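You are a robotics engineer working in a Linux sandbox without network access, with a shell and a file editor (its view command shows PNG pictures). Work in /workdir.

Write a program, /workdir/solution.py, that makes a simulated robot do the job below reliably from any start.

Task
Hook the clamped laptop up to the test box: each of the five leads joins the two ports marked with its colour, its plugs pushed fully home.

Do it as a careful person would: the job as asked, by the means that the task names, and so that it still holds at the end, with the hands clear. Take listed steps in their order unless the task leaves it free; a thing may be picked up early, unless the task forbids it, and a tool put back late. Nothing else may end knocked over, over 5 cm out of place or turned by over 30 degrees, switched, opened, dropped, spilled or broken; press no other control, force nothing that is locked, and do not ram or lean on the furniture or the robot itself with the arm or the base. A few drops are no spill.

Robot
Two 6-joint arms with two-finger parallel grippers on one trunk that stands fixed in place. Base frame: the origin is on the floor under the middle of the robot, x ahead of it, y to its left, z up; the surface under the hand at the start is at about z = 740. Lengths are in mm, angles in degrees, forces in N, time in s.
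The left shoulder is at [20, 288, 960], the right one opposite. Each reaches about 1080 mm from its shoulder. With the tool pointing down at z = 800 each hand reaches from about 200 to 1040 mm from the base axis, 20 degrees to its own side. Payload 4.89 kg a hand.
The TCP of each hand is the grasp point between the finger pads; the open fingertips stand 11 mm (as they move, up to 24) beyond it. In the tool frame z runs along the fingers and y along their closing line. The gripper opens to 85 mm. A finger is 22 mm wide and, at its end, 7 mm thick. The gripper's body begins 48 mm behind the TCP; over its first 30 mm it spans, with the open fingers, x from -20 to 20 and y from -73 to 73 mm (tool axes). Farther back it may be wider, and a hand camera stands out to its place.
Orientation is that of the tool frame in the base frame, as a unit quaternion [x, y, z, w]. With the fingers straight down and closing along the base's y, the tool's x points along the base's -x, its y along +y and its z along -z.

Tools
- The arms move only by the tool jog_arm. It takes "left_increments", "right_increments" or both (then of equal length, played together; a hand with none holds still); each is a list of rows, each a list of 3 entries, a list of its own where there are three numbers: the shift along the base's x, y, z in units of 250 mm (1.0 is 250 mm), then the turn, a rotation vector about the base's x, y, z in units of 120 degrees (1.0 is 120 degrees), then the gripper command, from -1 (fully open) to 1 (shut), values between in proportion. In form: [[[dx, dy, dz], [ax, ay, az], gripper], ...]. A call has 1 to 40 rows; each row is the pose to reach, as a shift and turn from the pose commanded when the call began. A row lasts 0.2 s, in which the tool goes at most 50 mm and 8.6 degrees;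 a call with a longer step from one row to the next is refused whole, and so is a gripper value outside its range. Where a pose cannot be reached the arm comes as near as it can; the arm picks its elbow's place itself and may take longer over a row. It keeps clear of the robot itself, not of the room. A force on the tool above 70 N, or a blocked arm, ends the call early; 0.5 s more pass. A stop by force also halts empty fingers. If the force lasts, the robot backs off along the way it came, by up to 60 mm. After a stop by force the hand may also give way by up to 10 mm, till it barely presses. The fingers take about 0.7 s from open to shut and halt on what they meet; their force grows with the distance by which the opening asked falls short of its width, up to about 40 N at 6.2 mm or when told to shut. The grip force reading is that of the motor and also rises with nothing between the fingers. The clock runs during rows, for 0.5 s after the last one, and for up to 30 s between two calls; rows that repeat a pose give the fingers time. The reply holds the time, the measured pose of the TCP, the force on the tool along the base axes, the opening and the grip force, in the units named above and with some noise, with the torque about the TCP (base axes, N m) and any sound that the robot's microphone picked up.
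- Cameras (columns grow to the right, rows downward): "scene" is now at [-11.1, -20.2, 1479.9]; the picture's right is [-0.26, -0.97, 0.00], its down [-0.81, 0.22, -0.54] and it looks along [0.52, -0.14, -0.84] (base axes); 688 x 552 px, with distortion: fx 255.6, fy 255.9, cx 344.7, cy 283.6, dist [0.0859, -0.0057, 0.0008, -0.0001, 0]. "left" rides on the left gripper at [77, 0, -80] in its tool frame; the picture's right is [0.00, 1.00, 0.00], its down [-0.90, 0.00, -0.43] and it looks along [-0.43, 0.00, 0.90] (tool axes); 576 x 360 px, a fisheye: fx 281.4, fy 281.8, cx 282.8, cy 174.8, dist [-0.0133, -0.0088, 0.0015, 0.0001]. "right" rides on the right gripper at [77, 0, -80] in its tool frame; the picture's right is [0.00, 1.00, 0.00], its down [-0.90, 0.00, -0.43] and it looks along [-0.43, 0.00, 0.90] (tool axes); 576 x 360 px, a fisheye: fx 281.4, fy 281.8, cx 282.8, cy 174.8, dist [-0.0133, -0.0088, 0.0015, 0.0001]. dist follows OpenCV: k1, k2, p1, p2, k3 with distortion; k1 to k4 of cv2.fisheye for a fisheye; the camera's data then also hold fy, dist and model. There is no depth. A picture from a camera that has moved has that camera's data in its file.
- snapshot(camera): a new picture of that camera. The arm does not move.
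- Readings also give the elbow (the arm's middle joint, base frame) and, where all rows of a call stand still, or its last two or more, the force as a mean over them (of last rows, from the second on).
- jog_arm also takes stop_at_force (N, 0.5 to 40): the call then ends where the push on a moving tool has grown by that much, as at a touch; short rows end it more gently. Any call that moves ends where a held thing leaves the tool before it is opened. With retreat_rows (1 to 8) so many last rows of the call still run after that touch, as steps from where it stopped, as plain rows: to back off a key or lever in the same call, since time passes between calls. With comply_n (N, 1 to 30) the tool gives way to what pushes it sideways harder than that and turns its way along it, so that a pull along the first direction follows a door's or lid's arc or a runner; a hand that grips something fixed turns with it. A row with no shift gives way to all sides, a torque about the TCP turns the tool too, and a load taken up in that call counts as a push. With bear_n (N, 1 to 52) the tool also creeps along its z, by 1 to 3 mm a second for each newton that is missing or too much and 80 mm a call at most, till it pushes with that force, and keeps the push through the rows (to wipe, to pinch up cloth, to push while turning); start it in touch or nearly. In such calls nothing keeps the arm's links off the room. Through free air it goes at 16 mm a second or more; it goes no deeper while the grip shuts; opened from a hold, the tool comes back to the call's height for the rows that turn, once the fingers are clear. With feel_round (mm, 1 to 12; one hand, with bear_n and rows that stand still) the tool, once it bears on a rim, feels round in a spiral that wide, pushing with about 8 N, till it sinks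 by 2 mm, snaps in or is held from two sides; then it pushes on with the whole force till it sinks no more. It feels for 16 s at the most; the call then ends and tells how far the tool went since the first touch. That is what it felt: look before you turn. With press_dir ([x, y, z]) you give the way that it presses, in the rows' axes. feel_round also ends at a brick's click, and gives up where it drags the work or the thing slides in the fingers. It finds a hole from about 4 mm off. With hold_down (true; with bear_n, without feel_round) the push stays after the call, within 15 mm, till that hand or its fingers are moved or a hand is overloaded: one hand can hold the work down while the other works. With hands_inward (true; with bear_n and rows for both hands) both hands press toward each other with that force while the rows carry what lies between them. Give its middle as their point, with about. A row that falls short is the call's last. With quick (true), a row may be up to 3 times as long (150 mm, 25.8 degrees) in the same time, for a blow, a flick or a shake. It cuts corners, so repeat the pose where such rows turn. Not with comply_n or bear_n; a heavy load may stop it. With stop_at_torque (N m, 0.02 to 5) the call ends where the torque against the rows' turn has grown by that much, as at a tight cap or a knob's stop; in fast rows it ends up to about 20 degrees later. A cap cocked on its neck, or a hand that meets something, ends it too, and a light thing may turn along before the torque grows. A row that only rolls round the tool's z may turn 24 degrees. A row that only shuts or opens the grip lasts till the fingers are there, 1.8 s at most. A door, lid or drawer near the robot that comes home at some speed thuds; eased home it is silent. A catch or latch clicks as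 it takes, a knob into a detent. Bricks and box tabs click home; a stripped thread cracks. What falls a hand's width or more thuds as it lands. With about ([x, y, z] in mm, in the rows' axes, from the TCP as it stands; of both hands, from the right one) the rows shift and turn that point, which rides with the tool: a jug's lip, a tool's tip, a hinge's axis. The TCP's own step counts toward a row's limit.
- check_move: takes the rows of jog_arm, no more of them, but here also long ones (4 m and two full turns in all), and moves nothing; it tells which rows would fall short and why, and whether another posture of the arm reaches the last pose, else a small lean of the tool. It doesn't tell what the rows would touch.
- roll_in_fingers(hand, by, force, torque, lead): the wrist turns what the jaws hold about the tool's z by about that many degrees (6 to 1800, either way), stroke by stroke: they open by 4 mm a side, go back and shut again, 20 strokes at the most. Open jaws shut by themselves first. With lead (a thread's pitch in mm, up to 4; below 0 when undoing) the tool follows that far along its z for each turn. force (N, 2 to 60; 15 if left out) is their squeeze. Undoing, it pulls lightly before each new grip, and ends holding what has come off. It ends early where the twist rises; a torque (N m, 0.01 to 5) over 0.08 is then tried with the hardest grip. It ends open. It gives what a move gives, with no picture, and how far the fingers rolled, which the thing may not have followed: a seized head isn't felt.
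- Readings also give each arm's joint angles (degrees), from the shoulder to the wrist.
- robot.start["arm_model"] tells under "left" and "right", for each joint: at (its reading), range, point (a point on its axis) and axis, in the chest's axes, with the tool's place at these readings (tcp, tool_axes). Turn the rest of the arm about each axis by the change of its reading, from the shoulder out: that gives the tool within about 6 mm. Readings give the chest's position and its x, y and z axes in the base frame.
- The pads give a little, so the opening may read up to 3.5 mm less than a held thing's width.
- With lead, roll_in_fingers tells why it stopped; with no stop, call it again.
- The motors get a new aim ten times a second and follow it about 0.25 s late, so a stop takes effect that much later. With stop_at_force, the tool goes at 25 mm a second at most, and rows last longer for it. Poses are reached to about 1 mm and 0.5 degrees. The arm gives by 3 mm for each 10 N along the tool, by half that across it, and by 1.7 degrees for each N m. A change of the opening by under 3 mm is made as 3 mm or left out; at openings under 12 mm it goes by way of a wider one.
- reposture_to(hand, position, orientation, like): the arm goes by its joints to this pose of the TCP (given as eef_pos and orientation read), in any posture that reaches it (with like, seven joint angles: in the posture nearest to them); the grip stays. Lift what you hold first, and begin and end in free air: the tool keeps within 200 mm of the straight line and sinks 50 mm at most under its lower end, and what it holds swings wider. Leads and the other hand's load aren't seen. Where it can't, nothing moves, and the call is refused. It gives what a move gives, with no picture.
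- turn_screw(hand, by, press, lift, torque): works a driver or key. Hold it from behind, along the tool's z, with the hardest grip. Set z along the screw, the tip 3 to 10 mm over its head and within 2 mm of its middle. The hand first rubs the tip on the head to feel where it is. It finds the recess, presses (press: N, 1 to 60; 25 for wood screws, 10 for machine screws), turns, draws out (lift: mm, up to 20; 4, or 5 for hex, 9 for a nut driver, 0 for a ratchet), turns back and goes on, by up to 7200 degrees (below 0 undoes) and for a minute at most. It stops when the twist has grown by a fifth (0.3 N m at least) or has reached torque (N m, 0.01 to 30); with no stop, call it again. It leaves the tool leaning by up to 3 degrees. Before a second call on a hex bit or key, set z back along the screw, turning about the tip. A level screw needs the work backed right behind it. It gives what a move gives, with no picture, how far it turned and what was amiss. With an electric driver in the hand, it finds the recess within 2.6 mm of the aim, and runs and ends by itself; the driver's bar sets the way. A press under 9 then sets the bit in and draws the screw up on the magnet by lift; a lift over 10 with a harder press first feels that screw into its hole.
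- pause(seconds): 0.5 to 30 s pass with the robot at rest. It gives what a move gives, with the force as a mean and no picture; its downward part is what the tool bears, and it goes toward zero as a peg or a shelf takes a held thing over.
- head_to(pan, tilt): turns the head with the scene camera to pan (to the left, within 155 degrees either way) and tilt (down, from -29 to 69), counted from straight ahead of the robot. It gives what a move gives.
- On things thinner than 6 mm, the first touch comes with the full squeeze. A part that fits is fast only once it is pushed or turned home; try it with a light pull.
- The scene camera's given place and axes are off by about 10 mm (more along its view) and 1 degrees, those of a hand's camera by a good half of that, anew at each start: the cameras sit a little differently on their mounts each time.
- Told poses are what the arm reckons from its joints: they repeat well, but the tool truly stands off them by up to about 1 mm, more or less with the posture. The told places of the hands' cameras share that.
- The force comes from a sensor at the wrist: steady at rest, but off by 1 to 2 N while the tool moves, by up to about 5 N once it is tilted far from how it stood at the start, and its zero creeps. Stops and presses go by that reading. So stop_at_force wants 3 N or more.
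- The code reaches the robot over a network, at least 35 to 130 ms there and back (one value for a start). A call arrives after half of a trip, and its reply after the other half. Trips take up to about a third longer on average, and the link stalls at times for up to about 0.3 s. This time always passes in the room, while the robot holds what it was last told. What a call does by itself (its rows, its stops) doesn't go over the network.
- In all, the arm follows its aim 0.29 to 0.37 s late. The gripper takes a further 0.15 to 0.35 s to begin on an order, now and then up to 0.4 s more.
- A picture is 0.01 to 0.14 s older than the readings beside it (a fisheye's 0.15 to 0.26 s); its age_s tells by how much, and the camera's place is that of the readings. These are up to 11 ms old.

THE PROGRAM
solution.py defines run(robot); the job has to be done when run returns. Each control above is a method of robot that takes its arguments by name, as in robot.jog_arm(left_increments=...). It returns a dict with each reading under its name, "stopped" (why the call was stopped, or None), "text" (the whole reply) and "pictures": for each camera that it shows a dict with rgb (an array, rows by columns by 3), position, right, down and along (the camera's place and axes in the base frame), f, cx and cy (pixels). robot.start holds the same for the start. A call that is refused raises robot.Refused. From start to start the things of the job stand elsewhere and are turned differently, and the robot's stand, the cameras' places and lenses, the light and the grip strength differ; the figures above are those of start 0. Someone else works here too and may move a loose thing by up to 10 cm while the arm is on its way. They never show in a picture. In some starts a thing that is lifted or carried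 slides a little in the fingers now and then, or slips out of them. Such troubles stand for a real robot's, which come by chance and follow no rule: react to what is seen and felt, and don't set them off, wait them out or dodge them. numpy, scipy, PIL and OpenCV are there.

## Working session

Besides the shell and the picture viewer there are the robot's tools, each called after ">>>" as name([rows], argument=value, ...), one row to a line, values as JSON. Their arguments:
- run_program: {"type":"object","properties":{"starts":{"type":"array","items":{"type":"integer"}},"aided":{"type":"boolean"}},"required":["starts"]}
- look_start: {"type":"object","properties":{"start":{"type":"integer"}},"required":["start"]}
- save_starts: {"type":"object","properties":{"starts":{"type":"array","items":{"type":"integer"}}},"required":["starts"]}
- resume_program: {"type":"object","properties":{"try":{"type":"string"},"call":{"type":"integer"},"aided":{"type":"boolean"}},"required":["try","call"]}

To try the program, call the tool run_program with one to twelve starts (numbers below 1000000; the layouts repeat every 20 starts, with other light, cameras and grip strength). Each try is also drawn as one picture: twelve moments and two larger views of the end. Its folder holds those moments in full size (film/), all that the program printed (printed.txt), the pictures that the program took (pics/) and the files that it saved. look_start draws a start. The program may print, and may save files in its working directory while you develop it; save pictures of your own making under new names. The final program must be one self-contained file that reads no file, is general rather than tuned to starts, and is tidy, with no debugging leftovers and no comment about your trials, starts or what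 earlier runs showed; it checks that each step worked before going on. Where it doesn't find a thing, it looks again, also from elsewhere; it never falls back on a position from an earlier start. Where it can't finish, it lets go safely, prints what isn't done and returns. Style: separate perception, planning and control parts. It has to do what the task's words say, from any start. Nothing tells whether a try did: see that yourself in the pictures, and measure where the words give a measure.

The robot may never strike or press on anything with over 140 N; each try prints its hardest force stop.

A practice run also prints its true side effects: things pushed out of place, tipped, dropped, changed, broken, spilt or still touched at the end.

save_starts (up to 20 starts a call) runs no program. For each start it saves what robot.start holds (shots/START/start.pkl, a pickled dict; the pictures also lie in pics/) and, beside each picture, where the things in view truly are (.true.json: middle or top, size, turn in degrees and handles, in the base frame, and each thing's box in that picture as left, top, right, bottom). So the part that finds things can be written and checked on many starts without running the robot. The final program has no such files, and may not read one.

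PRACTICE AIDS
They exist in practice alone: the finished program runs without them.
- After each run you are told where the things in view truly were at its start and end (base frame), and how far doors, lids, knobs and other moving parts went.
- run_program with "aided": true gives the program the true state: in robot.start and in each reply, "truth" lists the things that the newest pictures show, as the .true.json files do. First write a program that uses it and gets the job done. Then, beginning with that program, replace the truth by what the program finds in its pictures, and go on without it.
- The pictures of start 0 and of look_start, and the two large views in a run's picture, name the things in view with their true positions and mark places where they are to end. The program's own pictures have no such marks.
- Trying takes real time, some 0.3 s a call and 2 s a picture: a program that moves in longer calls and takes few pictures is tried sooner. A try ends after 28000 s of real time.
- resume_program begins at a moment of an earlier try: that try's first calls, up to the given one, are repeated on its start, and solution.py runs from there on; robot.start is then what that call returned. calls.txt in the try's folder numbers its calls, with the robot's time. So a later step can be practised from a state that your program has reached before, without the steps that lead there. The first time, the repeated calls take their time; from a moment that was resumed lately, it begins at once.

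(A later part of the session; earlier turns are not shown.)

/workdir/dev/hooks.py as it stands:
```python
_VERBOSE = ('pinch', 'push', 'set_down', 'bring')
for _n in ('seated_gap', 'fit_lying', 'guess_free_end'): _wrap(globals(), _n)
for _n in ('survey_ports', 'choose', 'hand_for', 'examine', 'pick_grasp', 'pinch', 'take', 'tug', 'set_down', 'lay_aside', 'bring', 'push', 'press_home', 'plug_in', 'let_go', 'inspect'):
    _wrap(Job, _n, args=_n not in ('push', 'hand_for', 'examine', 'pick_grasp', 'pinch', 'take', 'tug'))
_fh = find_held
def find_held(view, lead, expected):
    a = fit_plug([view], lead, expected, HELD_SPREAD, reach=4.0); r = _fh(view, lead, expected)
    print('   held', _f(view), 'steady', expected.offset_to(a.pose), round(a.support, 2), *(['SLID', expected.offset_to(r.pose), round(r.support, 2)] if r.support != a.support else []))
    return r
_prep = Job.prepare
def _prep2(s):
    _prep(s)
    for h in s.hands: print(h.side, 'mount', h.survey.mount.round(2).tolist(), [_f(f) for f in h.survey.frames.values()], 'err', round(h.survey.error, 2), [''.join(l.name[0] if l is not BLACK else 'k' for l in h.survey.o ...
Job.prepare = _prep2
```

```bash
cd /workdir && wc -l dev/*.py && cat build.sh && cat dev/p0_head.py
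```

```text
   63 dev/base0.py
   90 dev/debug.py
   26 dev/geo.py
   14 dev/hooks.py
   37 dev/lib.py
  266 dev/p0_head.py
  310 dev/p1_view.py
  194 dev/p2_plugs.py
  135 dev/p3_table.py
  232 dev/p4_plan.py
  111 dev/p5_control.py
  397 dev/p6_job.py
 1875 total
#!/bin/bash
# build.sh [final | path of a saved view to resume from]
cd /workdir
cat dev/p[0-9]*.py > solution.py
if [ "$1" != final ]; then
  cat dev/debug.py dev/hooks.py >> solution.py
  if [ -n "$1" ]; then python - "$1" >> solution.py <<'P'
import sys,pickle,base64
d=pickle.load(open(sys.argv[1],'rb')); print('# resume at call',d['call'],file=sys.stderr)
d={k:d[k] for k in ('surveys','side','site')}
print("import base64 as _b\nopen('resume.pkl','wb').write(_b.b64decode(%r))\n_RESUME='resume.pkl'"%base64.b64encode(pickle.dumps(d)))
P
  else echo "_RESUME = None" >> solution.py; fi
fi
python -m py_compile solution.py && wc -l solution.py
"""Hook the clamped laptop up to the test box with the five coloured leads.

Perception finds the two rows of ports, calibrates the hand cameras on them and
fits plug models to pictures. Planning picks the next plug, the hand and the
grasp. Control moves the arms, feels each plug home and checks every step.
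Lengths are in mm, angles in degrees and forces in N, in the robot's base frame.
"""
from dataclasses import dataclass, replace
from functools import lru_cache
from itertools import islice, product

import cv2
import numpy as np
from numpy.lib.stride_tricks import sliding_window_view
from scipy.ndimage import gaussian_filter1d
from scipy.optimize import least_squares, linear_sum_assignment
from scipy.spatial import cKDTree
from scipy.spatial.transform import Rotation
from scipy.special import erf

# =============================================================================
# Geometry and the shapes of the things
# =============================================================================

UP = np.array([0.0, 0.0, 1.0])
FINGERS_DOWN = np.diag([-1.0, 1.0, -1.0])
NOMINAL_TABLE_Z = 740.0
PORT_HEIGHT = 42.0
RELIEF_LENGTH = 10.0
CAMERA_IN_TOOL = np.array([77.0, 0.0, -80.0])
CAMERA_TILT = 25.5
FULL_OPENING = 85.0
PAD_HALF_WIDTH = 11.0
PAD_THICKNESS = 7.0
TABLE_HALF_WIDTH = 560.0

LYING_SPREAD = (4, 4, 1, 4, 3, 8)
PILED_SPREAD = (3, 3, 3, 14, 7, 6)
HELD_SPREAD = (0.7, 1.5, 0.5, 2, 2, 2)
SLID_SPREAD = (5, 1.5, 5, 2, 15, 2)
SEATED_SPREAD = (6, 0.7, 0.3, 2, 2, 2)

TRACE_STEP = 4.0
LEAD_LENGTH = 640.0
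SURE_SUPPORT = 0.62

GRASP_LEAN = 13.0
TRAVEL_HEIGHT = 160.0
CARRY_HEIGHT = 75.0
TUG_LIFT = 20.0
TUG_COST = 25.0
LITTER_COST = 2.0
NEAREST_EASY_X = 340.0
SLACK_RADIUS = 430.0
HOME_GAP = 1.2
MAX_PUSH = 52.0
MAX_TURNS = 26
SURVEY_VIEWS = ((210, 30, 22, 0), (210, -30, 22, 0), (160, 0, 25, 20), (160, 0, 25, -20), (190, 0, 38, 0),
                (180, 20, 32, -10), (180, -20, 32, 10))
OVERVIEW_PLACES = ((-85, 0), (-170, 170), (-170, -170), (20, 0))
ENTRY_SHIFTS = ((0, 0), (0, -1.2), (0, 1.2), (1.0, 0), (-1.0, 0), (1.0, -1.5), (-1.0, -1.5), (1.0, 1.5), (-1.0, 1.5))


def turn(axes, *angles):
    """Rotation matrix from intrinsic turns about the named axes."""
    angles = angles if len(angles) > 1 else angles[0]
    return Rotation.from_euler(axes.upper(), angles, degrees=True).as_matrix()


def from_rotvec(vector):
    return Rotation.from_rotvec(vector, degrees=True).as_matrix()


def to_rotvec(matrix):
    return Rotation.from_matrix(matrix).as_rotvec(degrees=True)


def wrap(angle):
    return (angle + 180.0) % 360.0 - 180.0


def direction(heading):
    return np.array([np.cos(np.radians(heading)), np.sin(np.radians(heading)), 0.0])


def unit(vectors):
    return vectors / np.linalg.norm(vectors, axis=-1, keepdims=True)


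def box_corners(xs, ys, zs):
    return np.array(list(product(xs, ys, zs)), float)


class Pose:
    """A frame: its origin p and its axes as the columns of R."""

    def __init__(self, p=(0.0, 0.0, 0.0), R=np.eye(3)):
        self.p, self.R = np.array(p, float), np.array(R, float)

    def __matmul__(self, other):
        return Pose(self.apply(other.p), self.R @ other.R)

    def apply(self, points):
        return np.asarray(points, float) @ self.R.T + self.p

    def local(self, points):
        return (np.asarray(points, float) - self.p) @ self.R

    def inverse(self):
        return Pose(-self.p @ self.R, self.R.T)

    def shifted(self, vector):
        return Pose(self.p + vector, self.R)

    def nudged(self, step):
        """This frame after a shift and a turn, both in its own axes."""
        return self @ Pose(step[:3], from_rotvec(step[3:]))

    def offset_to(self, other):
        """The step for which nudged() gives the other frame."""
        return np.r_[self.local(other.p), to_rotvec(self.R.T @ other.R)]

    @property
    def heading(self):
        return np.degrees(np.arctan2(self.R[1, 0], self.R[0, 0]))

    def levelled(self, z):
        """The level frame with the same heading at the height z."""
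        return Pose([*self.p[:2], z], turn("z", self.heading))

    def unrolled(self):
        """The frame with the same x axis whose y axis is level."""
        return Pose(self.p, turn("zy", self.heading, -np.degrees(np.arcsin(self.R[2, 0]))))


@dataclass(frozen=True)
class Lead:
    """A kind of lead. A plug's frame sits on the front of its body, x toward the tip."""
    name: str
    rgb: tuple
    is_round: bool
    length: float
    width: float
    height: float
    tip_length: float
    hole: tuple
    cable: float
    relief: tuple


LEADS = (
    Lead("yellow", (0.90, 0.72, 0.10), False, 27.6, 15.0, 12.4, 13.0, (12.9, 9.2), 5.4, (8.7, 6.0)),
    Lead("blue", (0.13, 0.33, 0.78), False, 29.8, 20.0, 10.5, 9.0, (15.2, 5.7), 5.0, (8.5, 5.9)),
    Lead("red", (0.78, 0.15, 0.15), False, 29.6, 16.0, 8.5, 9.0, (13.2, 5.7), 4.2, (7.8, 5.2)),
    Lead("green", (0.15, 0.60, 0.25), True, 28.0, 9.4, 9.4, 14.0, (4.7, 4.7), 3.6, (7.8, 4.3)),
    Lead("black", (0.10, 0.10, 0.10), True, 29.8, 10.9, 10.9, 9.5, (6.7, 6.7), 4.0, (8.1, 5.1)),
)
BLACK = LEADS[-1]


@dataclass(frozen=True)
class Device:
    """The laptop or the box. Its frame sits on the middle port, x into the device.

    The looks are rectangles (y from, y to, other axis from, to, grey) painted in turn:
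    top_look along x on its top, front_look by height over the table on its front.
    """
    name: str
    width: float
    depth: float
    height: float
    pitch: float
    bar_height: float
    top_look: tuple
    front_look: tuple


LAPTOP = Device(
    "laptop", 212.0, 320.0, 58.0, 38.0, 29.0,
    top_look=((-140, 140, -18, 250, 0.5), (-106, 106, 0, 250, 0.45), (-106, 106, -18, -2, 0.22),
              (-82, -20, 27, 54, 0.95), (92, 122, 135, 190, 0.2), (-122, -92, 135, 190, 0.2)),
    front_look=((-102, 102, 14, 40, 1.0), (-102, 102, 33, 40, 0.45)))
BOX = Device(
    "box", 226.0, 150.0, 107.0, 40.0, 31.0,
    top_look=((-140, 140, -36, 175, 0.55), (-113, 113, 0, 150, 1.0), (-113, 113, -18, 0, 0.25))
    + tuple((y - 2.5, y + 2.5, 50, 120, 0.2) for y in range(-73, 68, 14)),
    front_look=((-108, 108, 14, 52, 1.0),)
    + tuple((y - 4, y + 4, 39, 45, 0.2) for y in range(-80, 81, 40)))
DEVICES = (LAPTOP, BOX)


def port_offsets(device):
    """The five ports in the device's frame, from left to right."""
    return np.array([[0.0, (2 - i) * device.pitch, 0.0] for i in range(5)])


def finger_reach(opening):
    """How far the fingertips stand beyond the TCP."""
    return np.interp(opening, [0, 20, 36, 50, 65, 85], [24.0, 23.8, 22.6, 20.8, 17.6, 11.0])


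def hand_boxes(opening):
    """Boxes (x range, y range, z range) in the tool frame that enclose the hand."""
    half, tip = opening / 2, finger_reach(opening)
    knuckle = 64.0 + 9.0 * opening / FULL_OPENING
    elbow = min(half + 32.0, knuckle)
    finger = [((-11, 11), (half, half + PAD_THICKNESS), (tip - 38, tip)),
              ((-11, 11), (half + PAD_THICKNESS, half + 13), (tip - 40, tip - 8)),
              ((-15, 15), (half * 0.7, half + 17), (tip - 52, tip - 36)),
              ((-18, 18), (half * 0.5, elbow), (-45, tip - 44)),
              ((-20, 20), (0, (elbow + knuckle) / 2 + 3), (-60, -45)),
              ((-20, 20), (0, knuckle), (-100, -60))]
    mirrored = [(xs, (-ys[1], -ys[0]), zs) for xs, ys, zs in finger]
    body = [((-40, 40), (-40, 40), (-200, -98)), ((-58, -30), (-19, 19), (-123, -82)),
            ((62, 100), (-16, 16), (-118, -82))]
    return finger + mirrored + body


@lru_cache(maxsize=None)
def hand_points(opening):
    """Points along the edges of the hand's boxes, in the tool frame."""
    points = []
    for ranges in hand_boxes(opening):
        for axis, (low, high) in enumerate(ranges):
            steps = list(ranges)
            steps[axis] = np.linspace(low, high, 2 + int((high - low) / 12))
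            points.append(box_corners(*steps))
    return np.vstack(points)


@dataclass
class Block:
    """An obstacle: a box given by its ranges along a frame's axes."""
    frame: Pose
    ranges: tuple

    def distance(self, points):
        """Of each point from the box; below zero inside it."""
        low, high = np.array(self.ranges, float).T
        beyond = np.abs(self.frame.local(points) - (low + high) / 2) - (high - low) / 2
        return np.linalg.norm(np.maximum(beyond, 0), axis=-1) + np.minimum(beyond.max(-1), 0)

    def hides(self, eye, points, margin=1.5):
        """Whether the box lies on the line of sight from the eye to each point."""
        low, high = np.array(self.ranges, float).T
        start = self.frame.local(eye)
        run = self.frame.local(points) - start + 1e-9
        first, second = (low - margin - start) / run, (high + margin - start) / run
        enter, leave = np.minimum(first, second).max(-1), np.maximum(first, second).min(-1)
        return (enter < leave) & (enter < 1) & (leave > 0)


def device_blocks(device, frame):
    """The device's case, its foot plate and the clamps or screws at its sides."""
    half, floor = device.width / 2, -PORT_HEIGHT
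    return [Block(frame, ((0, device.depth), (-half, half), (floor, floor + device.height))),
            Block(frame, ((0, device.depth), (-half - 15, half + 15), (floor, floor + 5))),
            Block(frame, ((120, device.depth), (-half - 20, half + 20), (floor, floor + 75)))]


def seated_block(lead, port):
    """A plug in its port, with the stiff first stretch of its cable."""
    half = np.array([lead.width, lead.height]) / 2
    return Block(port, ((-lead.length - 25, 0), (-half[0], half[0]), (-half[1] - 2, half[1])))
```

```bash
cd /workdir && cat dev/p2_plugs.py dev/p3_table.py
```

```text
# ---- Plugs -------------------------------------------------------------------

def ring(x, diameter, count=20):
    angles = np.linspace(0, 2 * np.pi, count, endpoint=False)
    return np.c_[np.full(count, x), np.cos(angles) * diameter / 2, np.sin(angles) * diameter / 2]


def plug_parts(lead):
    """Corner points of the convex parts of a plug: body, strain relief, start of the cable."""
    if lead.is_round:
        body = np.vstack([ring(0, lead.width - 1.2), ring(-0.6, lead.width),
                          ring(0.6 - lead.length, lead.width), ring(-lead.length, lead.width - 1.2)])
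    else:
        half = np.array([lead.length, lead.width, lead.height]) / 2
        signs = box_corners((-1, 1), (-1, 1), (-1, 1))
        body = np.vstack([signs * (half - 0.7 * (1 - axis)) for axis in np.eye(3)]) - [half[0], 0, 0]
    end = -lead.length - RELIEF_LENGTH
    return (body, np.vstack([ring(-lead.length, lead.relief[0], 12), ring(end, lead.relief[1], 12)]),
            np.vstack([ring(end + 1, lead.cable + 1, 8), ring(end - 12, lead.cable + 3, 8)]))


def plug_outline(view, lead, pose):
    """Points of the plug on its outline in a picture, with the outline's outward normals."""
    parts = plug_parts(lead)
    pixels = [view.project(pose.apply(part)).astype(np.float32) for part in parts]
    orders = [cv2.convexHull(p, returnPoints=False).ravel() for p in pixels]
    points, normals = [], []
    for i in (0, 1):
        ends, corners = pixels[i][orders[i]], parts[i][orders[i]]
        ends, corners = np.vstack([ends, ends[:1]]), np.vstack([corners, corners[:1]])
        sides = np.diff(ends, axis=0)
        run = np.r_[0, np.cumsum(np.linalg.norm(sides, axis=1))]
        for at in np.arange(0.7, run[-1], 1.5):
            k = np.searchsorted(run, at) - 1
            share = (at - run[k]) / (run[k + 1] - run[k])
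            pixel = ends[k] + share * sides[k]
            if all(cv2.pointPolygonTest(pixels[j][orders[j]], (float(pixel[0]), float(pixel[1])), True) < -1.5
                   for j in range(3) if j != i):
                normal = np.array([sides[k, 1], -sides[k, 0]]) / (run[k + 1] - run[k])
                points.append(corners[k] + share * (corners[k + 1] - corners[k]))
                normals.append(normal * np.sign(normal @ (pixel - ends.mean(0))))
    return np.reshape(points, (-1, 3)), np.reshape(normals, (-1, 2))


def find_edges(view, lead, pixels, normals, reach):
    """How far along each normal the plug's colour ends, and how sure that is (0 to 1)."""
    step = 0.5
    along = np.arange(-reach - 3, reach + 3.1, step)
    lines = pixels[:, None] + along[None, :, None] * normals[:, None]
    tint, like = (read_pixels(image, lines) for image in (view.tint(lead), view.likeness(lead)))
    fall = -gaussian_filter1d(tint, 1.2, axis=1, order=1, mode="nearest") / step
    inner, outer = np.roll(like, 4, 1), np.roll(like, -5, 1)
    if lead is BLACK:
        sure = np.clip(fall / 0.07, 0, 1) * np.clip(1.6 + 2.0 * np.roll(tint, 4, 1), 0, 1)
        sure *= read_pixels(view.clear, lines + 1.5 * normals[:, None]) > 0.5
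    else:
        sure = np.clip(fall / 0.04, 0, 1) * np.clip(inner * (1.25 - outer), 0, 1)
    peak = (fall >= np.roll(fall, 1, 1)) & (fall > np.roll(fall, -1, 1)) & (np.abs(along) <= reach)
    merit = peak * sure * np.sqrt(np.maximum(fall, 0)) / (1 + (along / reach) ** 2)
    rows, best = np.arange(len(pixels)), np.clip(merit.argmax(1), 1, len(along) - 2)
    before, here, after = (fall[rows, best + k] for k in (-1, 0, 1))
    offsets = along[best] + step * (after - before) / np.maximum(2 * (2 * here - before - after), 1e-9)
    inside = np.all((pixels > 4) & (pixels < view.size - 5), axis=1)
    return np.clip(offsets, -reach, reach), sure[rows, best] * (merit[rows, best] > 0) * inside


@dataclass
class Fit:
    """A plug's pose, and the share of its outline that the pictures bear out."""
    pose: Pose
    support: float


def outline_errors(view, lead, pose, reach):
    """For each outline point: how it follows the pose's six axes, its error, and how sure that is.

    A seventh column stands for the shade next to the pads, which pulls an edge inward.
    """
    points, normals = plug_outline(view, lead, pose)
    if len(points) < 8:
        return np.zeros((30, 7)), np.zeros(30), np.zeros(30)
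    pixels = view.project(pose.apply(points))
    offsets, sure = find_edges(view, lead, pixels, normals, reach)
    shaded = read_pixels(view.clear, (pixels + 2.5 * normals)[None])[0] < 0.5
    slopes = [((view.project(pose.nudged(0.1 * axis).apply(points)) - pixels) * normals).sum(1) / 0.1
              for axis in np.eye(6)]
    keep = ~shaded if lead is BLACK and shaded.mean() < 0.9 else np.ones_like(shaded)
    return np.column_stack([*slopes, -1.0 * shaded])[keep], offsets[keep], sure[keep]


def fit_plug(views, lead, start, spread, reach=6.0, prior=None):
    """Fits the plug's outline to pictures. spread: how far it may lie from the prior, per axis."""
    pose, prior, support = start, prior or start, 0.0
    stiffness = np.r_[spread, 0.6] ** -2.0
    for span in (reach, reach, 0.7 * reach, 0.5 * reach, 2.5, 2.0, 1.8, 1.8):
        errors = [outline_errors(view, lead, pose, max(span, 1.8)) for view in views]
        slopes, offsets, sure = (np.concatenate(column) for column in zip(*errors))
        scale, step = max(0.4 * span, 0.5), np.zeros(7)
        for _ in range(4):
            weight = sure / (1 + ((offsets - slopes @ step) / scale) ** 2) / (3.0 * scale) ** 2
            step = np.linalg.solve(slopes.T @ (slopes * weight[:, None]) + np.diag(stiffness),
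                                   slopes.T @ (weight * offsets) + np.r_[pose.offset_to(prior), 0.6] * stiffness)
        pose = pose.nudged(step[:6])
        support = np.mean((sure > 0.3) & (np.abs(offsets - slopes @ step) < 0.9))
    return Fit(pose, support)


def lying_pose(lead, x, y, heading, table_z, roll=0.0):
    """Frame of a plug that lies on the table with the middle of its body at x, y."""
    sine, cosine = abs(np.sin(np.radians(roll))), abs(np.cos(np.radians(roll)))
    height = lead.height if lead.is_round else lead.height * cosine + lead.width * sine
    return Pose([x, y, table_z + height / 2], turn("zx", heading, roll)) @ Pose([lead.length / 2, 0, 0])


def body_middle(lead, pose):
    return pose.apply([-lead.length / 2, 0, 0])


def overlaps(lead, pose, other):
    """Whether the other plug would lie on the body or the strain relief of the first."""
    ahead, side, _ = (body_middle(lead, other) - body_middle(lead, pose)) @ turn("z", pose.heading)
    return -1.2 < ahead / lead.length < 0.8 and abs(side) < 0.8 * lead.width


def plug_roll(lead, pose):
    """How far a plug is rolled from lying flat, from -90 to 90; either face may be up."""
    return 0.0 if lead.is_round else wrap(2 * np.degrees(np.arctan2(pose.R[2, 1], pose.R[2, 2]))) / 2


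@lru_cache(maxsize=None)
def plug_kernels(length, width, heading, step):
    """Averaging kernels over a lying plug: body, cable's start, left and right flank, tip."""
    axis = np.arange(-round(36 / step), round(36 / step) + 1) * step
    x, y = np.meshgrid(axis, axis, indexing="ij")
    ahead, side = direction(heading), direction(heading + 90)
    a, s = x * ahead[0] + y * ahead[1], x * side[0] + y * side[1]
    half, wide = length / 2, width / 2

    def strip(a0, a1, s0, s1):
        weight = (np.clip(np.minimum(a - a0, a1 - a) / step + 0.5, 0, 1)
                  * np.clip(np.minimum(s - s0, s1 - s) / step + 0.5, 0, 1))
        return (weight / weight.sum()).astype(np.float32).ravel()

    return (strip(1 - half, half - 1, 0.5 - wide, wide - 0.5), strip(-half - 17, -half - 3, -1.8, 1.8),
            strip(-half - 15, half, wide + 2.5, wide + 6.5), strip(-half - 15, half, -wide - 6.5, -wide - 2.5),
            strip(half + 3, half + 12, -4, 4))


def spot_plugs(view, lead, plane, xs, ys, allowed):
    """Likely lying plugs in a patch of the table, best first, as (score, frame)."""
    grid = plane_grid(plane.shifted(0.65 * lead.height * UP), xs, ys)
    step = xs[1] - xs[0]
    clear = view.sample(view.clear, grid)
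    like = view.sample(view.likeness(lead), grid) * clear
    others = np.max([view.sample(view.likeness(other), grid) for other in LEADS
                     if other is not lead and other is not BLACK], 0)
    filled = np.maximum(like, 0.7 * others * cv2.dilate(like, np.ones((int(9 / step) | 1,) * 2)))
    rows, cols = np.nonzero((cv2.blur(filled, (int(8 / step) | 1,) * 2) > 0.6) & allowed(grid))
    if not len(rows):
        return []
    pad = round(36 / step)
    images = np.pad(filled, pad), np.pad(np.maximum(like, 0.5 * (1 - clear)), pad, constant_values=0.5)
    windows = [sliding_window_view(image, (2 * pad + 1,) * 2)[rows, cols].reshape(len(rows), -1) for image in images]
    postures = np.array(list(product(range(0, 360, 6), (0,) if lead.is_round else (0, 90))))
    kernels = np.array([plug_kernels(lead.length, lead.height if roll else lead.width, heading, step)
                        for heading, roll in postures])
    body, cable = (windows[0] @ kernels[:, k].T for k in (0, 1))
    left, right, tip = (windows[1] @ kernels[:, k].T for k in (2, 3, 4))
    scores = (body - 0.4 * (1 - cable) - 0.6 * np.minimum(left, right) - 0.2 * np.maximum(left, right) - 0.8 * tip
              - 0.12 * (postures[:, 1] > 0))
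    first = scores.argmax(1)
    second = np.where(np.abs(wrap(postures[:, 0] - postures[first, :1])) > 100, scores, -1.0).argmax(1)
    cells, choices, places = np.tile(np.arange(len(rows)), 2), np.r_[first, second], grid[rows, cols]
    found = []
    for k in np.argsort(-scores[cells, choices]):
        score, (heading, roll), place = scores[cells[k], choices[k]], postures[choices[k]], places[cells[k]]
        if score < 0.45 or len(found) == 16:
            break
        if all(np.linalg.norm(place - other) > 9.0 or abs(wrap(heading - way)) > 90 for _, other, way, _ in found):
            found.append((score, place, heading, roll))
    return [(score, lying_pose(lead, *place[:2], heading + plane.heading, plane.p[2], roll))
            for score, place, heading, roll in found]


def fit_lying(views, lead, pose, table_z):
    """A loose plug's frame from two pictures; it may lie rolled or on top of something."""
    best = fit_plug(views, lead, pose, PILED_SPREAD, reach=5.0)
    if best.support < 0.75:
        x, y, _ = body_middle(lead, pose)
        for roll, lift in product((0,) if lead.is_round else (0, -45, 45, 90), (0.0, 5.0, 11.0)):
            fit = fit_plug(views, lead, lying_pose(lead, x, y, pose.heading, table_z + lift, roll), PILED_SPREAD)
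            best = fit if fit.support > best.support + 0.03 else best
    return best

# ---- The table with its leads ------------------------------------------------

class Site:
    """The fixed things and the plugs already seated. Its frame lies on the table between the devices."""

    def __init__(self, survey, edge):
        self.survey, self.edge = survey, edge
        self.seated = set()
        left, right = (survey.frames[device].p for device in DEVICES)
        heading = np.degrees(np.arctan2(right[0] - left[0], left[1] - right[1]))
        self.frame = Pose((left + right) / 2 - PORT_HEIGHT * UP, turn("z", heading))
        self.table_z = self.frame.p[2]

    @property
    def blocks(self):
        return ([block for device in DEVICES for block in device_blocks(device, self.survey.frames[device])]
                + [seated_block(lead, self.survey.port(device, lead)) for device, lead in self.seated])

    def open_ports(self, lead):
        return [device for device in DEVICES if (device, lead) not in self.seated]

    def clearance(self, points):
        return min(block.distance(points).min() for block in self.blocks)

    def in_sight(self, view, points):
        """Whether the picture shows each point, past the hand and the fixed things."""
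        visible = view.sample(view.clear, points) > 0.5
        for block in self.blocks:
            visible &= ~block.hides(view.pose.p, points)
        return visible

    def on_table(self, points, margin=0.0):
        local = self.frame.local(points)
        return (local[..., 0] > margin - self.edge) & (np.abs(local[..., 1]) < TABLE_HALF_WIDTH - margin)


def find_plugs(view, lead, site, plane, xs, ys):
    """The loose plugs of a lead that a picture shows in a patch of the table, best first."""
    def allowed(grid):
        return site.in_sight(view, grid) & site.on_table(grid, 4.0 if lead is BLACK else -20.0)

    fits = []
    for score, pose in spot_plugs(view, lead, plane, xs, ys, allowed):
        fit = fit_plug([view], lead, pose, LYING_SPREAD, reach=4.0)
        fits.append(Fit(fit.pose, (score + fit.support) / 2))
    plugs = []
    for fit in sorted(fits, key=lambda fit: -fit.support):
        if fit.support > 0.45 and not any(overlaps(lead, plug.pose, fit.pose) for plug in plugs):
            plugs.append(fit)
    return plugs


def trace_cable(view, lead, pose, site, length=220.0):
    """Level frames along a plug's cable as the picture shows it, TRACE_STEP apart, each facing the plug."""
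    height = site.table_z + lead.cable / 2 + 1.0
    sight = pose.apply([-lead.length - RELIEF_LENGTH, 0, 0]) - view.pose.p
    frame = Pose(view.pose.p + sight * (height - view.pose.p[2]) / sight[2], turn("z", pose.heading))
    blur = 1.5 * view.focal[0] / np.linalg.norm(sight)
    ridge = cv2.GaussianBlur(view.likeness(lead) * view.clear, (0, 0), blur)
    cover = np.max([view.likeness(other) for other in LEADS], 0)
    bends = np.arange(-36.0, 36.1, 3.0)
    rays = -np.arange(3.0, 13.0)[:, None] * np.array([direction(bend) for bend in bends])[:, None]
    frames, last_seen, doubt = [], 0, 0.0
    while len(frames) * TRACE_STEP < length and doubt < 24.0:
        scores = view.sample(ridge, frame.apply(rays)).mean(1) - 0.1 * (bends / 30.0) ** 2
        frame = frame @ Pose(R=turn("z", bends[scores.argmax()])) @ Pose([-TRACE_STEP, 0, 0])
        frames.append(frame)
        point = frame.p[None, None]
        in_sight = site.in_sight(view, point).all()
        if in_sight and view.sample(ridge, point).max() > 0.4:
            last_seen, doubt = len(frames), 0.0
        else:
            doubt += TRACE_STEP * (1.0 if in_sight and view.sample(cover, point).max() < 0.5 else 0.4)
    return frames[:last_seen]


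def guess_free_end(view, lead, port, site):
    """Where the cable of a seated plug goes out of sight, as a plug's frame, or None."""
    trace = [frame for frame in trace_cable(view, lead, port, site, LEAD_LENGTH) if site.on_table(frame.p, 10.0)]
    if len(trace) < 30:
        return None
    end = trace[-3] @ Pose([-lead.length - RELIEF_LENGTH, 0, 0], turn("z", 180))
    return end.levelled(site.table_z + lead.height / 2)


@dataclass
class Litter:
    """The points of the table that leads cover, the area of each, and whose they are."""
    points: np.ndarray
    owners: np.ndarray
    area: float

    def _less(self, lead, covered):
        keep = ~(covered & np.isin(self.owners, [LEADS.index(lead), LEADS.index(BLACK)]))
        return Litter(self.points[keep], self.owners[keep], self.area)

    def apart_from(self, lead, pose, trace):
        """What is left when a plug and its traced cable, as seen in another picture, are taken away."""
        spine = [pose.apply([-back, 0, 0]) for back in range(0, 44, 4)] + [frame.p for frame in trace]
        return self._less(lead, cKDTree(spine).query(self.points)[0] < lead.width / 2 + 6.0)

    def without(self, view, lead, pose, trace):
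        """What is left when a plug and its traced cable, as seen in the same picture, are taken away."""
        own = np.zeros(view.size[::-1], np.uint8)
        parts = [pose.apply(part) for part in plug_parts(lead)[:2]]
        parts += [frame.apply(box_corners((-TRACE_STEP, 2 * TRACE_STEP), (-4, 4), (0,))) for frame in trace]
        for part in parts:
            cv2.fillConvexPoly(own, cv2.convexHull(np.round(view.project(part)).astype(np.int32)), 1)
        pixels = np.clip(np.round(view.project(self.points)), 0, view.size - 1).astype(int)
        return self._less(lead, cv2.dilate(own, np.ones((5, 5)))[pixels[:, 1], pixels[:, 0]] > 0)


def find_litter(view, site, plane, xs, ys):
    grid = plane_grid(plane.shifted(3.0 * UP), xs, ys)
    layers = np.array([view.sample(view.likeness(lead), grid) * (0.9 if lead is BLACK else 1.0) for lead in LEADS])
    taken = (layers.max(0) > 0.6) & site.in_sight(view, grid) & site.on_table(grid, 8.0)
    return Litter(grid[taken], layers.argmax(0)[taken], (xs[1] - xs[0]) ** 2)


def find_held(view, lead, expected):
    """The plug between the fingers; it may have slid from where it is expected."""
    steady = fit_plug([view], lead, expected, HELD_SPREAD, reach=4.0)
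    starts = ((0, 0, 0), (0, -4, 0), (0, 4, 0), (-5, 0, 0), (5, 0, 0), (0, 2, -15), (0, -2, 15))
    best = max((fit_plug([view], lead, expected.nudged([x, 0, z, 0, pitch, 0]), SLID_SPREAD, reach=8.0)
                for x, z, pitch in starts), key=lambda fit: fit.support)
    return best if best.support > steady.support + 0.13 else steady


def seated_gap(view, lead, port):
    """Gap between a port and the body of the plug in it, or None if it shows no plug."""
    fits = [fit_plug([view], lead, port @ Pose([-gap, 0, 0]), SEATED_SPREAD, reach=4.0) for gap in (0, 5, 10)]
    best = max(fits, key=lambda fit: fit.support)
    return -port.local(best.pose.p)[0] if best.support > 0.45 else None
```

```bash
cd /workdir && cat dev/p4_plan.py dev/p5_control.py
```

```text
# =============================================================================
# Planning
# =============================================================================

def tool_axes(heading, lean, roll=0.0):
    """Fingers down, tipped forward by lean and sideways by roll; the camera is behind them."""
    return turn("zxy", heading, roll, -lean) @ FINGERS_DOWN


def viewpoint(blocks, target, distance, axes, margin=15.0):
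    """Tool pose that aims the open hand's camera at a point, backed off till the hand is clear."""
    sight = axes @ turn("y", -CAMERA_TILT) @ UP
    tool = Pose(target - distance * sight - axes @ CAMERA_IN_TOOL, axes)
    while min(block.distance(tool.apply(hand_points(FULL_OPENING))).min() for block in blocks) < margin:
        tool = tool.shifted(-5.0 * sight)
    return tool


def close_viewpoints(site, lead, pose):
    """Tool poses for a close look at a loose plug: unhindered ones first, of these the steepest."""
    spine = pose.apply([[-back, 0, 0] for back in range(0, 50, 7)])
    tilts = [(pose.heading * share, lean, 0.0) for share in (1.0, 0.5, 0.0) for lean in (-CAMERA_TILT, -10.0, 5.0)]
    tilts += [(0.0, lean, roll) for lean in (-10.0, 15.0) for roll in (-25.0, 25.0)]
    tools = [viewpoint(site.blocks, spine[4], 185.0, tool_axes(*tilt)) for tilt in tilts]
    return sorted(tools, key=lambda tool: np.any([block.hides(tool.apply(CAMERA_IN_TOOL), spine)
                                                  for block in site.blocks], 0).sum() // 2)


@dataclass
class Grasp:
    """A way to pinch a lead, back mm behind the front of the plug's body.

    One with a shift serves to tug the plug elsewhere; one without is firm enough to plug it in.
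    """
    tool: Pose
    opening: float
    back: float
    cost: float
    shift: np.ndarray = None


def floored(tool, opening, floor):
    """The tool pose slid along its fingers till the hand stands on the floor."""
    height = floor - (hand_points(opening) @ tool.R[2]).min()
    return tool.shifted(tool.R[:, 2] * (height - tool.p[2]) / tool.R[2, 2])


def litter_under(tool, opening, litter):
    """Area of the litter that the fingers would land on or sweep up."""
    local = tool.local(litter.points)
    along = np.clip((PAD_HALF_WIDTH + 2.0 - np.abs(local[:, 0])) / 2.0, 0, 1)
    across = np.clip((opening / 2 + PAD_THICKNESS + 1.0 - np.abs(local[:, 1])) / 1.5, 0, 1)
    return litter.area * float(along @ across)


def best_pinch(places, thickness, gaps, tilt, litter, site):
    """The cheapest pinch with one tilt of the hand among (back, frame) places, or None."""
    def comes_down_freely(grasp):
        hand = grasp.tool.apply(hand_points(grasp.opening))
        return all(site.clearance(hand + height * UP) > 2.0 for height in (0.0, 15.0, 30.0))

    flip, lean, roll = tilt
    grasps = []
    for (back, frame), gap in product(places, gaps):
        opening = thickness + 2 * gap
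        tool = floored(Pose(frame.p, tool_axes(frame.heading + flip, lean, roll)), opening, site.table_z)
        cost = LITTER_COST * litter_under(tool, opening, litter) + 12.0 / gap + 0.3 * abs(back - places[0][0])
        grasps.append(Grasp(tool, opening, back, cost))
    return next(filter(comes_down_freely, sorted(grasps, key=lambda grasp: grasp.cost)), None)


def firm_grasps(lead, pose, litter, site):
    """Grasps by the flanks that leave the front of the plug free, best first."""
    places = [(back, pose @ Pose([-back, 0, 0])) for back in (15.5, 18.0, 21.0, 24.0)]
    grasps = []
    for lean, roll in ((GRASP_LEAN, 0), (GRASP_LEAN, 5), (GRASP_LEAN, -5), (GRASP_LEAN + 10, 0)):
        grasp = best_pinch(places, lead.width, (7.0, 5.0, 3.5, 2.3), (0, lean, roll), litter, site)
        if grasp:
            grasps.append(replace(grasp, cost=grasp.cost + abs(roll) + 0.5 * (lean - GRASP_LEAN)))
    return sorted(grasps, key=lambda grasp: grasp.cost)


def loose_grasps(lead, pose, trace, litter, site, is_seen):
    """Pinches along the cable and, if the plug is seen, on its body, with any tilt of the hand that holds."""
    body = [(back, pose @ Pose([-back, 0, 0])) for back in (16.0, 22.0, 10.0) if is_seen]
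    cable = [(lead.length + RELIEF_LENGTH + TRACE_STEP * (i + 1), frame) for i, frame in enumerate(trace)
             if i % 2 and site.on_table(frame.p, 25.0)]
    grip_height = lead.height / 2 - 1.0 if lead.is_round else lead.height - 4.0
    grasps = []
    for flip, lean in ((0, 0), (0, 25), (0, -20), (180, 0)):
        options = [(body, lead.width, [gap for gap in (7.0, 4.0, 2.3) if grip_height
                                       > (lead.width + gap + PAD_THICKNESS) * np.sin(np.radians(abs(roll)))], roll)
                   for roll in (0, -10, 10, -17, 17)]
        options += [(cable[i:i + 3], lead.cable, (8.0, 5.0), 0) for i in range(0, len(cable), 3)]
        for places, thickness, gaps, roll in options:
            grasp = best_pinch(places, thickness, gaps, (flip, lean, roll), litter, site)
            if grasp:
                extra = 0.2 * grasp.back + 0.4 * abs(roll) + 0.2 * abs(lean) + 0.04 * flip
                grasps.append(replace(grasp, cost=grasp.cost + extra))
    return grasps


def trailing(chain, shifts):
    """Where a limp chain of points ends up when its first point is pulled by each of the shifts."""
    links = np.linalg.norm(np.diff(chain, axis=0), axis=1)
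    points = np.repeat(chain[None], len(shifts), 0)
    for _ in range(20):
        points[:, 0] += shifts / 20
        for i, link in enumerate(links):
            points[:, i + 1] = points[:, i] + link * unit(points[:, i + 1] - points[:, i])
    return points


def best_shift(lead, pose, tool, litter, site, by_cable=False, distances=(45, 70, 95, 120, 150, 190)):
    """The level shift of the holding hand that brings a plug to the freest spot, and its cost, or None.

    A plug that is pulled by its cable ends up somewhere between a stiff and a limp cable's outcome.
    """
    shifts = np.array([distance * direction(heading) for distance, heading in product(distances, range(0, 360, 20))])
    spine = pose.apply([[-lead.length, 0, 0], [-lead.length / 2, 0, 0], [0, 0, 0]])
    outcomes = [spine + shifts[:, None]]
    lengths = np.linalg.norm(shifts, axis=1)
    costs = 0.05 * lengths
    if by_cable:
        pinch = np.r_[tool.p[:2], pose.p[2]]
        costs[shifts @ unit(pinch - spine[0]) < 0.25 * lengths] = np.inf
        outcomes.append(trailing(np.vstack([pinch, spine]), shifts)[:, 1:])
    outcomes = np.array(outcomes)
    room = cKDTree(np.vstack([litter.points, site.frame.p])).query(outcomes)[0].min(2) - lead.width / 2
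    costs += np.maximum(28.0 - room, 0.0).mean(0) + 0.5 * np.maximum(14.0 - room, 0.0).max(0)
    middles = outcomes[:, :, 1].mean(0)
    costs += 0.3 * np.maximum(NEAREST_EASY_X - middles[:, 0], 0.0)
    costs += 0.1 * np.maximum(np.abs(site.frame.local(middles)[:, 1]) - 280.0, 0.0)
    for device in set(DEVICES) - set(site.open_ports(lead)):
        costs += 0.5 * np.maximum(np.linalg.norm(middles - site.survey.port(device, lead).p, axis=1) - SLACK_RADIUS, 0)
    costs[~(site.on_table(outcomes, 45.0) & (site.frame.local(outcomes)[..., 0] < -55.0)).all((0, 2))] = np.inf

    regrasp = floored(Pose(spine[1], tool_axes(pose.heading, GRASP_LEAN)), 30.0, site.table_z).apply(hand_points(30.0))
    carried = np.vstack([tool.apply(hand_points(10.0)), spine]) + TUG_LIFT * UP
    tightest = min(site.clearance(carried) - 0.5, 8.0)
    for k in np.argsort(costs)[:np.isfinite(costs).sum()]:
        if site.clearance(regrasp + shifts[k]) > 15.0 and all(
                site.clearance(carried + share * shifts[k]) > tightest for share in (0.1, 0.25, 0.5, 0.75, 1.0)):
            return shifts[k], costs[k]
    return None


def tugs_in_order(lead, pose, grasps, litter, site):
    """Yields the grasps with their best shifts, cheapest first. Shifts are planned only as far as needed."""
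    planned = []
    for grasp in sorted(grasps, key=lambda grasp: grasp.cost):
        planned.sort(key=lambda tug: tug.cost)
        while planned and planned[0].cost < grasp.cost + 4.0:
            yield planned.pop(0)
        found = best_shift(lead, pose, grasp.tool, litter, site, by_cable=grasp.back > lead.length)
        if found:
            planned.append(replace(grasp, shift=found[0], cost=grasp.cost + found[1]))
    yield from sorted(planned, key=lambda tug: tug.cost)


@dataclass
class Move:
    """A loose plug and the device that it is to go to. One that is not seen is only guessed to lie there."""
    lead: Lead
    pose: Pose
    device: Device
    cost: float
    is_seen: bool = True


def pick_device(site, lead, pose, twin):
    """The device that leaves the lead without a loop: the left one for its left plug."""
    free = site.open_ports(lead)
    if len(free) == 1:
        return free[0]
    is_left = pose.local(twin.p)[1] < 0 if twin else site.frame.local(pose.p)[1] > 0
    return LAPTOP if is_left else BOX


def rank_moves(view, site, lead, fits, litter):
    """Costs for a lead's loose plugs: begun leads go first, then those near the ports, free plugs before others."""
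    depths = [-site.frame.local(body_middle(lead, fit.pose))[0] for fit in fits]
    moves = []
    for fit, depth in zip(fits, depths):
        grasps = firm_grasps(lead, fit.pose, litter.without(view, lead, fit.pose, []), site)
        twin = next((other.pose for other in fits if other is not fit), None)
        cost = 25.0 * len(site.open_ports(lead)) + 0.1 * min(depths) + 0.03 * depth
        cost += min(0.15 * grasps[0].cost, 8.0) if grasps else 8.0
        cost += 200.0 * max(SURE_SUPPORT + 0.05 - fit.support, 0.0)
        moves.append(Move(lead, fit.pose, pick_device(site, lead, fit.pose, twin), cost))
    return moves


class Places:
    """A tally of things that happened to plugs, by where each lay."""

    def __init__(self):
        self.entries = []

    def add(self, lead, pose):
        self.entries.append((lead, body_middle(lead, pose)))

    def count(self, lead, pose):
        return sum(other is lead and np.linalg.norm(place - body_middle(lead, pose)) < 15.0
                   for other, place in self.entries)


def holds_flanks(lead, opening):
    """Whether the fingers' opening fits a plug that sits square between them."""
    return -1.3 < opening - lead.width < 0.9


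def squared_hold(held):
    """A plug's frame in the tool once the pads have centred it and turned it parallel."""
    ahead = unit(held.R[:, 0] * [1, 0, 1])
    return Pose(held.p * [1, 0, 1], np.column_stack([ahead, [0, 1, 0], np.cross(ahead, [0, 1, 0])]))


def upright_hold(lead, held):
    """A plug's frame in the tool; a round plug's roll is chosen to keep the hand upright."""
    if not lead.is_round:
        return held
    ahead = held.R[:, 0]
    up = unit(np.cross(ahead, [0.0, 1.0, 0.0]))
    return Pose(held.p, np.column_stack([ahead, np.cross(up, ahead), up]))


def insertion_pose(lead, port, held, depth, shift=(0.0, 0.0)):
    """Tool pose that puts the held plug's tip that deep into the port."""
    return port @ Pose([depth - lead.tip_length, *shift]) @ held.inverse()


# =============================================================================
# Control
# =============================================================================

class Setback(Exception):
    """A step did not work; the job goes on from a fresh look."""


class Hand:
    """One arm with its gripper and camera. aim is the pose last commanded."""

    def __init__(self, robot, side):
        self.robot, self.side = robot, side
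        self.sign = 1.0 if side == "left" else -1.0
        self.reading = robot.start
        self.aim = self.pose
        self.asked = FULL_OPENING
        self.survey = None

    def _read(self, name):
        return np.array(self.reading[f"{self.side}_{name}"], float)

    @property
    def pose(self):
        return Pose(self._read("eef_pos"), Rotation.from_quat(self._read("orientation")).as_matrix())

    @property
    def opening(self):
        return float(self._read("opening"))

    @property
    def force(self):
        return self._read("mean force" if f"{self.side}_mean force" in self.reading else "force")

    @property
    def heard_snap(self):
        return any(line.startswith("heard") and ("snap" in line or "click" in line)
                   for line in self.reading["text"].splitlines())

    def _split(self, axes):
        """An orientation as a heading within this wrist's range and a tilt."""
        _, _, z, w = Rotation.from_matrix(axes @ FINGERS_DOWN).as_quat()
        middle = -35.0 * self.sign
        heading = middle + wrap(2 * np.degrees(np.arctan2(z, w)) - middle)
        return np.r_[heading, to_rotvec(turn("z", -heading) @ axes @ FINGERS_DOWN)]

    def _path(self, start, goal, step, angle):
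        first, last = self._split(start.R), self._split(goal.R)
        swing = abs(last[0] - first[0]) + np.linalg.norm(last[1:] - first[1:])
        count = int(np.ceil(max(np.linalg.norm(goal.p - start.p) / step, swing / angle, 1)))
        poses = []
        for share in np.arange(1, count + 1) / count:
            heading, *tilt = first + share * (last - first)
            poses.append(Pose(start.p + share * (goal.p - start.p), turn("z", heading) @ from_rotvec(tilt) @ FINGERS_DOWN))
        return poses

    def _rows(self, poses):
        grip = 1.0 - 2.0 * self.asked / FULL_OPENING
        rows = [[((pose.p - self.aim.p) / 250).tolist(), (to_rotvec(pose.R @ self.aim.R.T) / 120).tolist(), grip]
                for pose in poses]
        return {f"{self.side}_increments": rows}

    def move(self, *goals, opening=None, step=40.0, angle=8.0, rest=0, **options):
        """Goes through the poses along straight lines. Returns False if something stopped it."""
        if opening is not None:
            self.asked = float(np.clip(opening, 0.0, FULL_OPENING))
        poses = [self.aim]
        for goal in goals:
            poses += self._path(poses[-1], goal, step, angle) + [goal]
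        poses = poses[1:-1] + poses[-1:] * rest
        while poses:
            count = next((i for i, pose in enumerate(poses[:40])
                          if np.linalg.norm(to_rotvec(pose.R @ self.aim.R.T)) > 165), 40)
            batch, poses = poses[:count], poses[count:]
            self.reading = self.robot.jog_arm(**self._rows(batch), **options)
            self.aim = batch[-1]
            if self.reading["stopped"]:
                self.aim = self.pose
                return False
        return True

    def reaches(self, *goals):
        poses = [self.aim]
        for goal in goals:
            poses += self._path(poses[-1], goal, 400.0, 60.0)
        return "fall short" not in self.robot.check_move(**self._rows(poses[1:]))["text"]

    def route(self, goal, height):
        """Up to the height, across and down to the goal."""
        top = max(height, min(self.aim.p[2], goal.p[2]))
        first, last = (pose.shifted(max(top - pose.p[2], 0.0) * UP) for pose in (self.aim, goal))
        return [first] * bool(self.aim.p[2] < top - 1) + [last] * bool(goal.p[2] < top - 1) + [goal]

    def glide(self, *goals, rest=3, **options):
        """A move through free air that has to arrive."""
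        if not self.move(*goals, rest=rest, **options):
            raise Setback(f"the {self.side} hand was stopped: {self.reading['stopped']}")
        miss = self.aim.offset_to(self.pose)
        if rest and (np.linalg.norm(miss[:3]) > 4.0 or np.linalg.norm(miss[3:]) > 3.0):
            raise Setback(f"the {self.side} hand fell short")
        if rest >= 2:
            self.aim = self.aim.nudged(0.4 * miss)

        self.move(self.aim, opening=opening, rest=1)

    def look(self):
        picture = self.robot.snapshot(camera=self.side)["pictures"][self.side]
        return View(picture, self.survey.mount, self.pose, self.opening)
```

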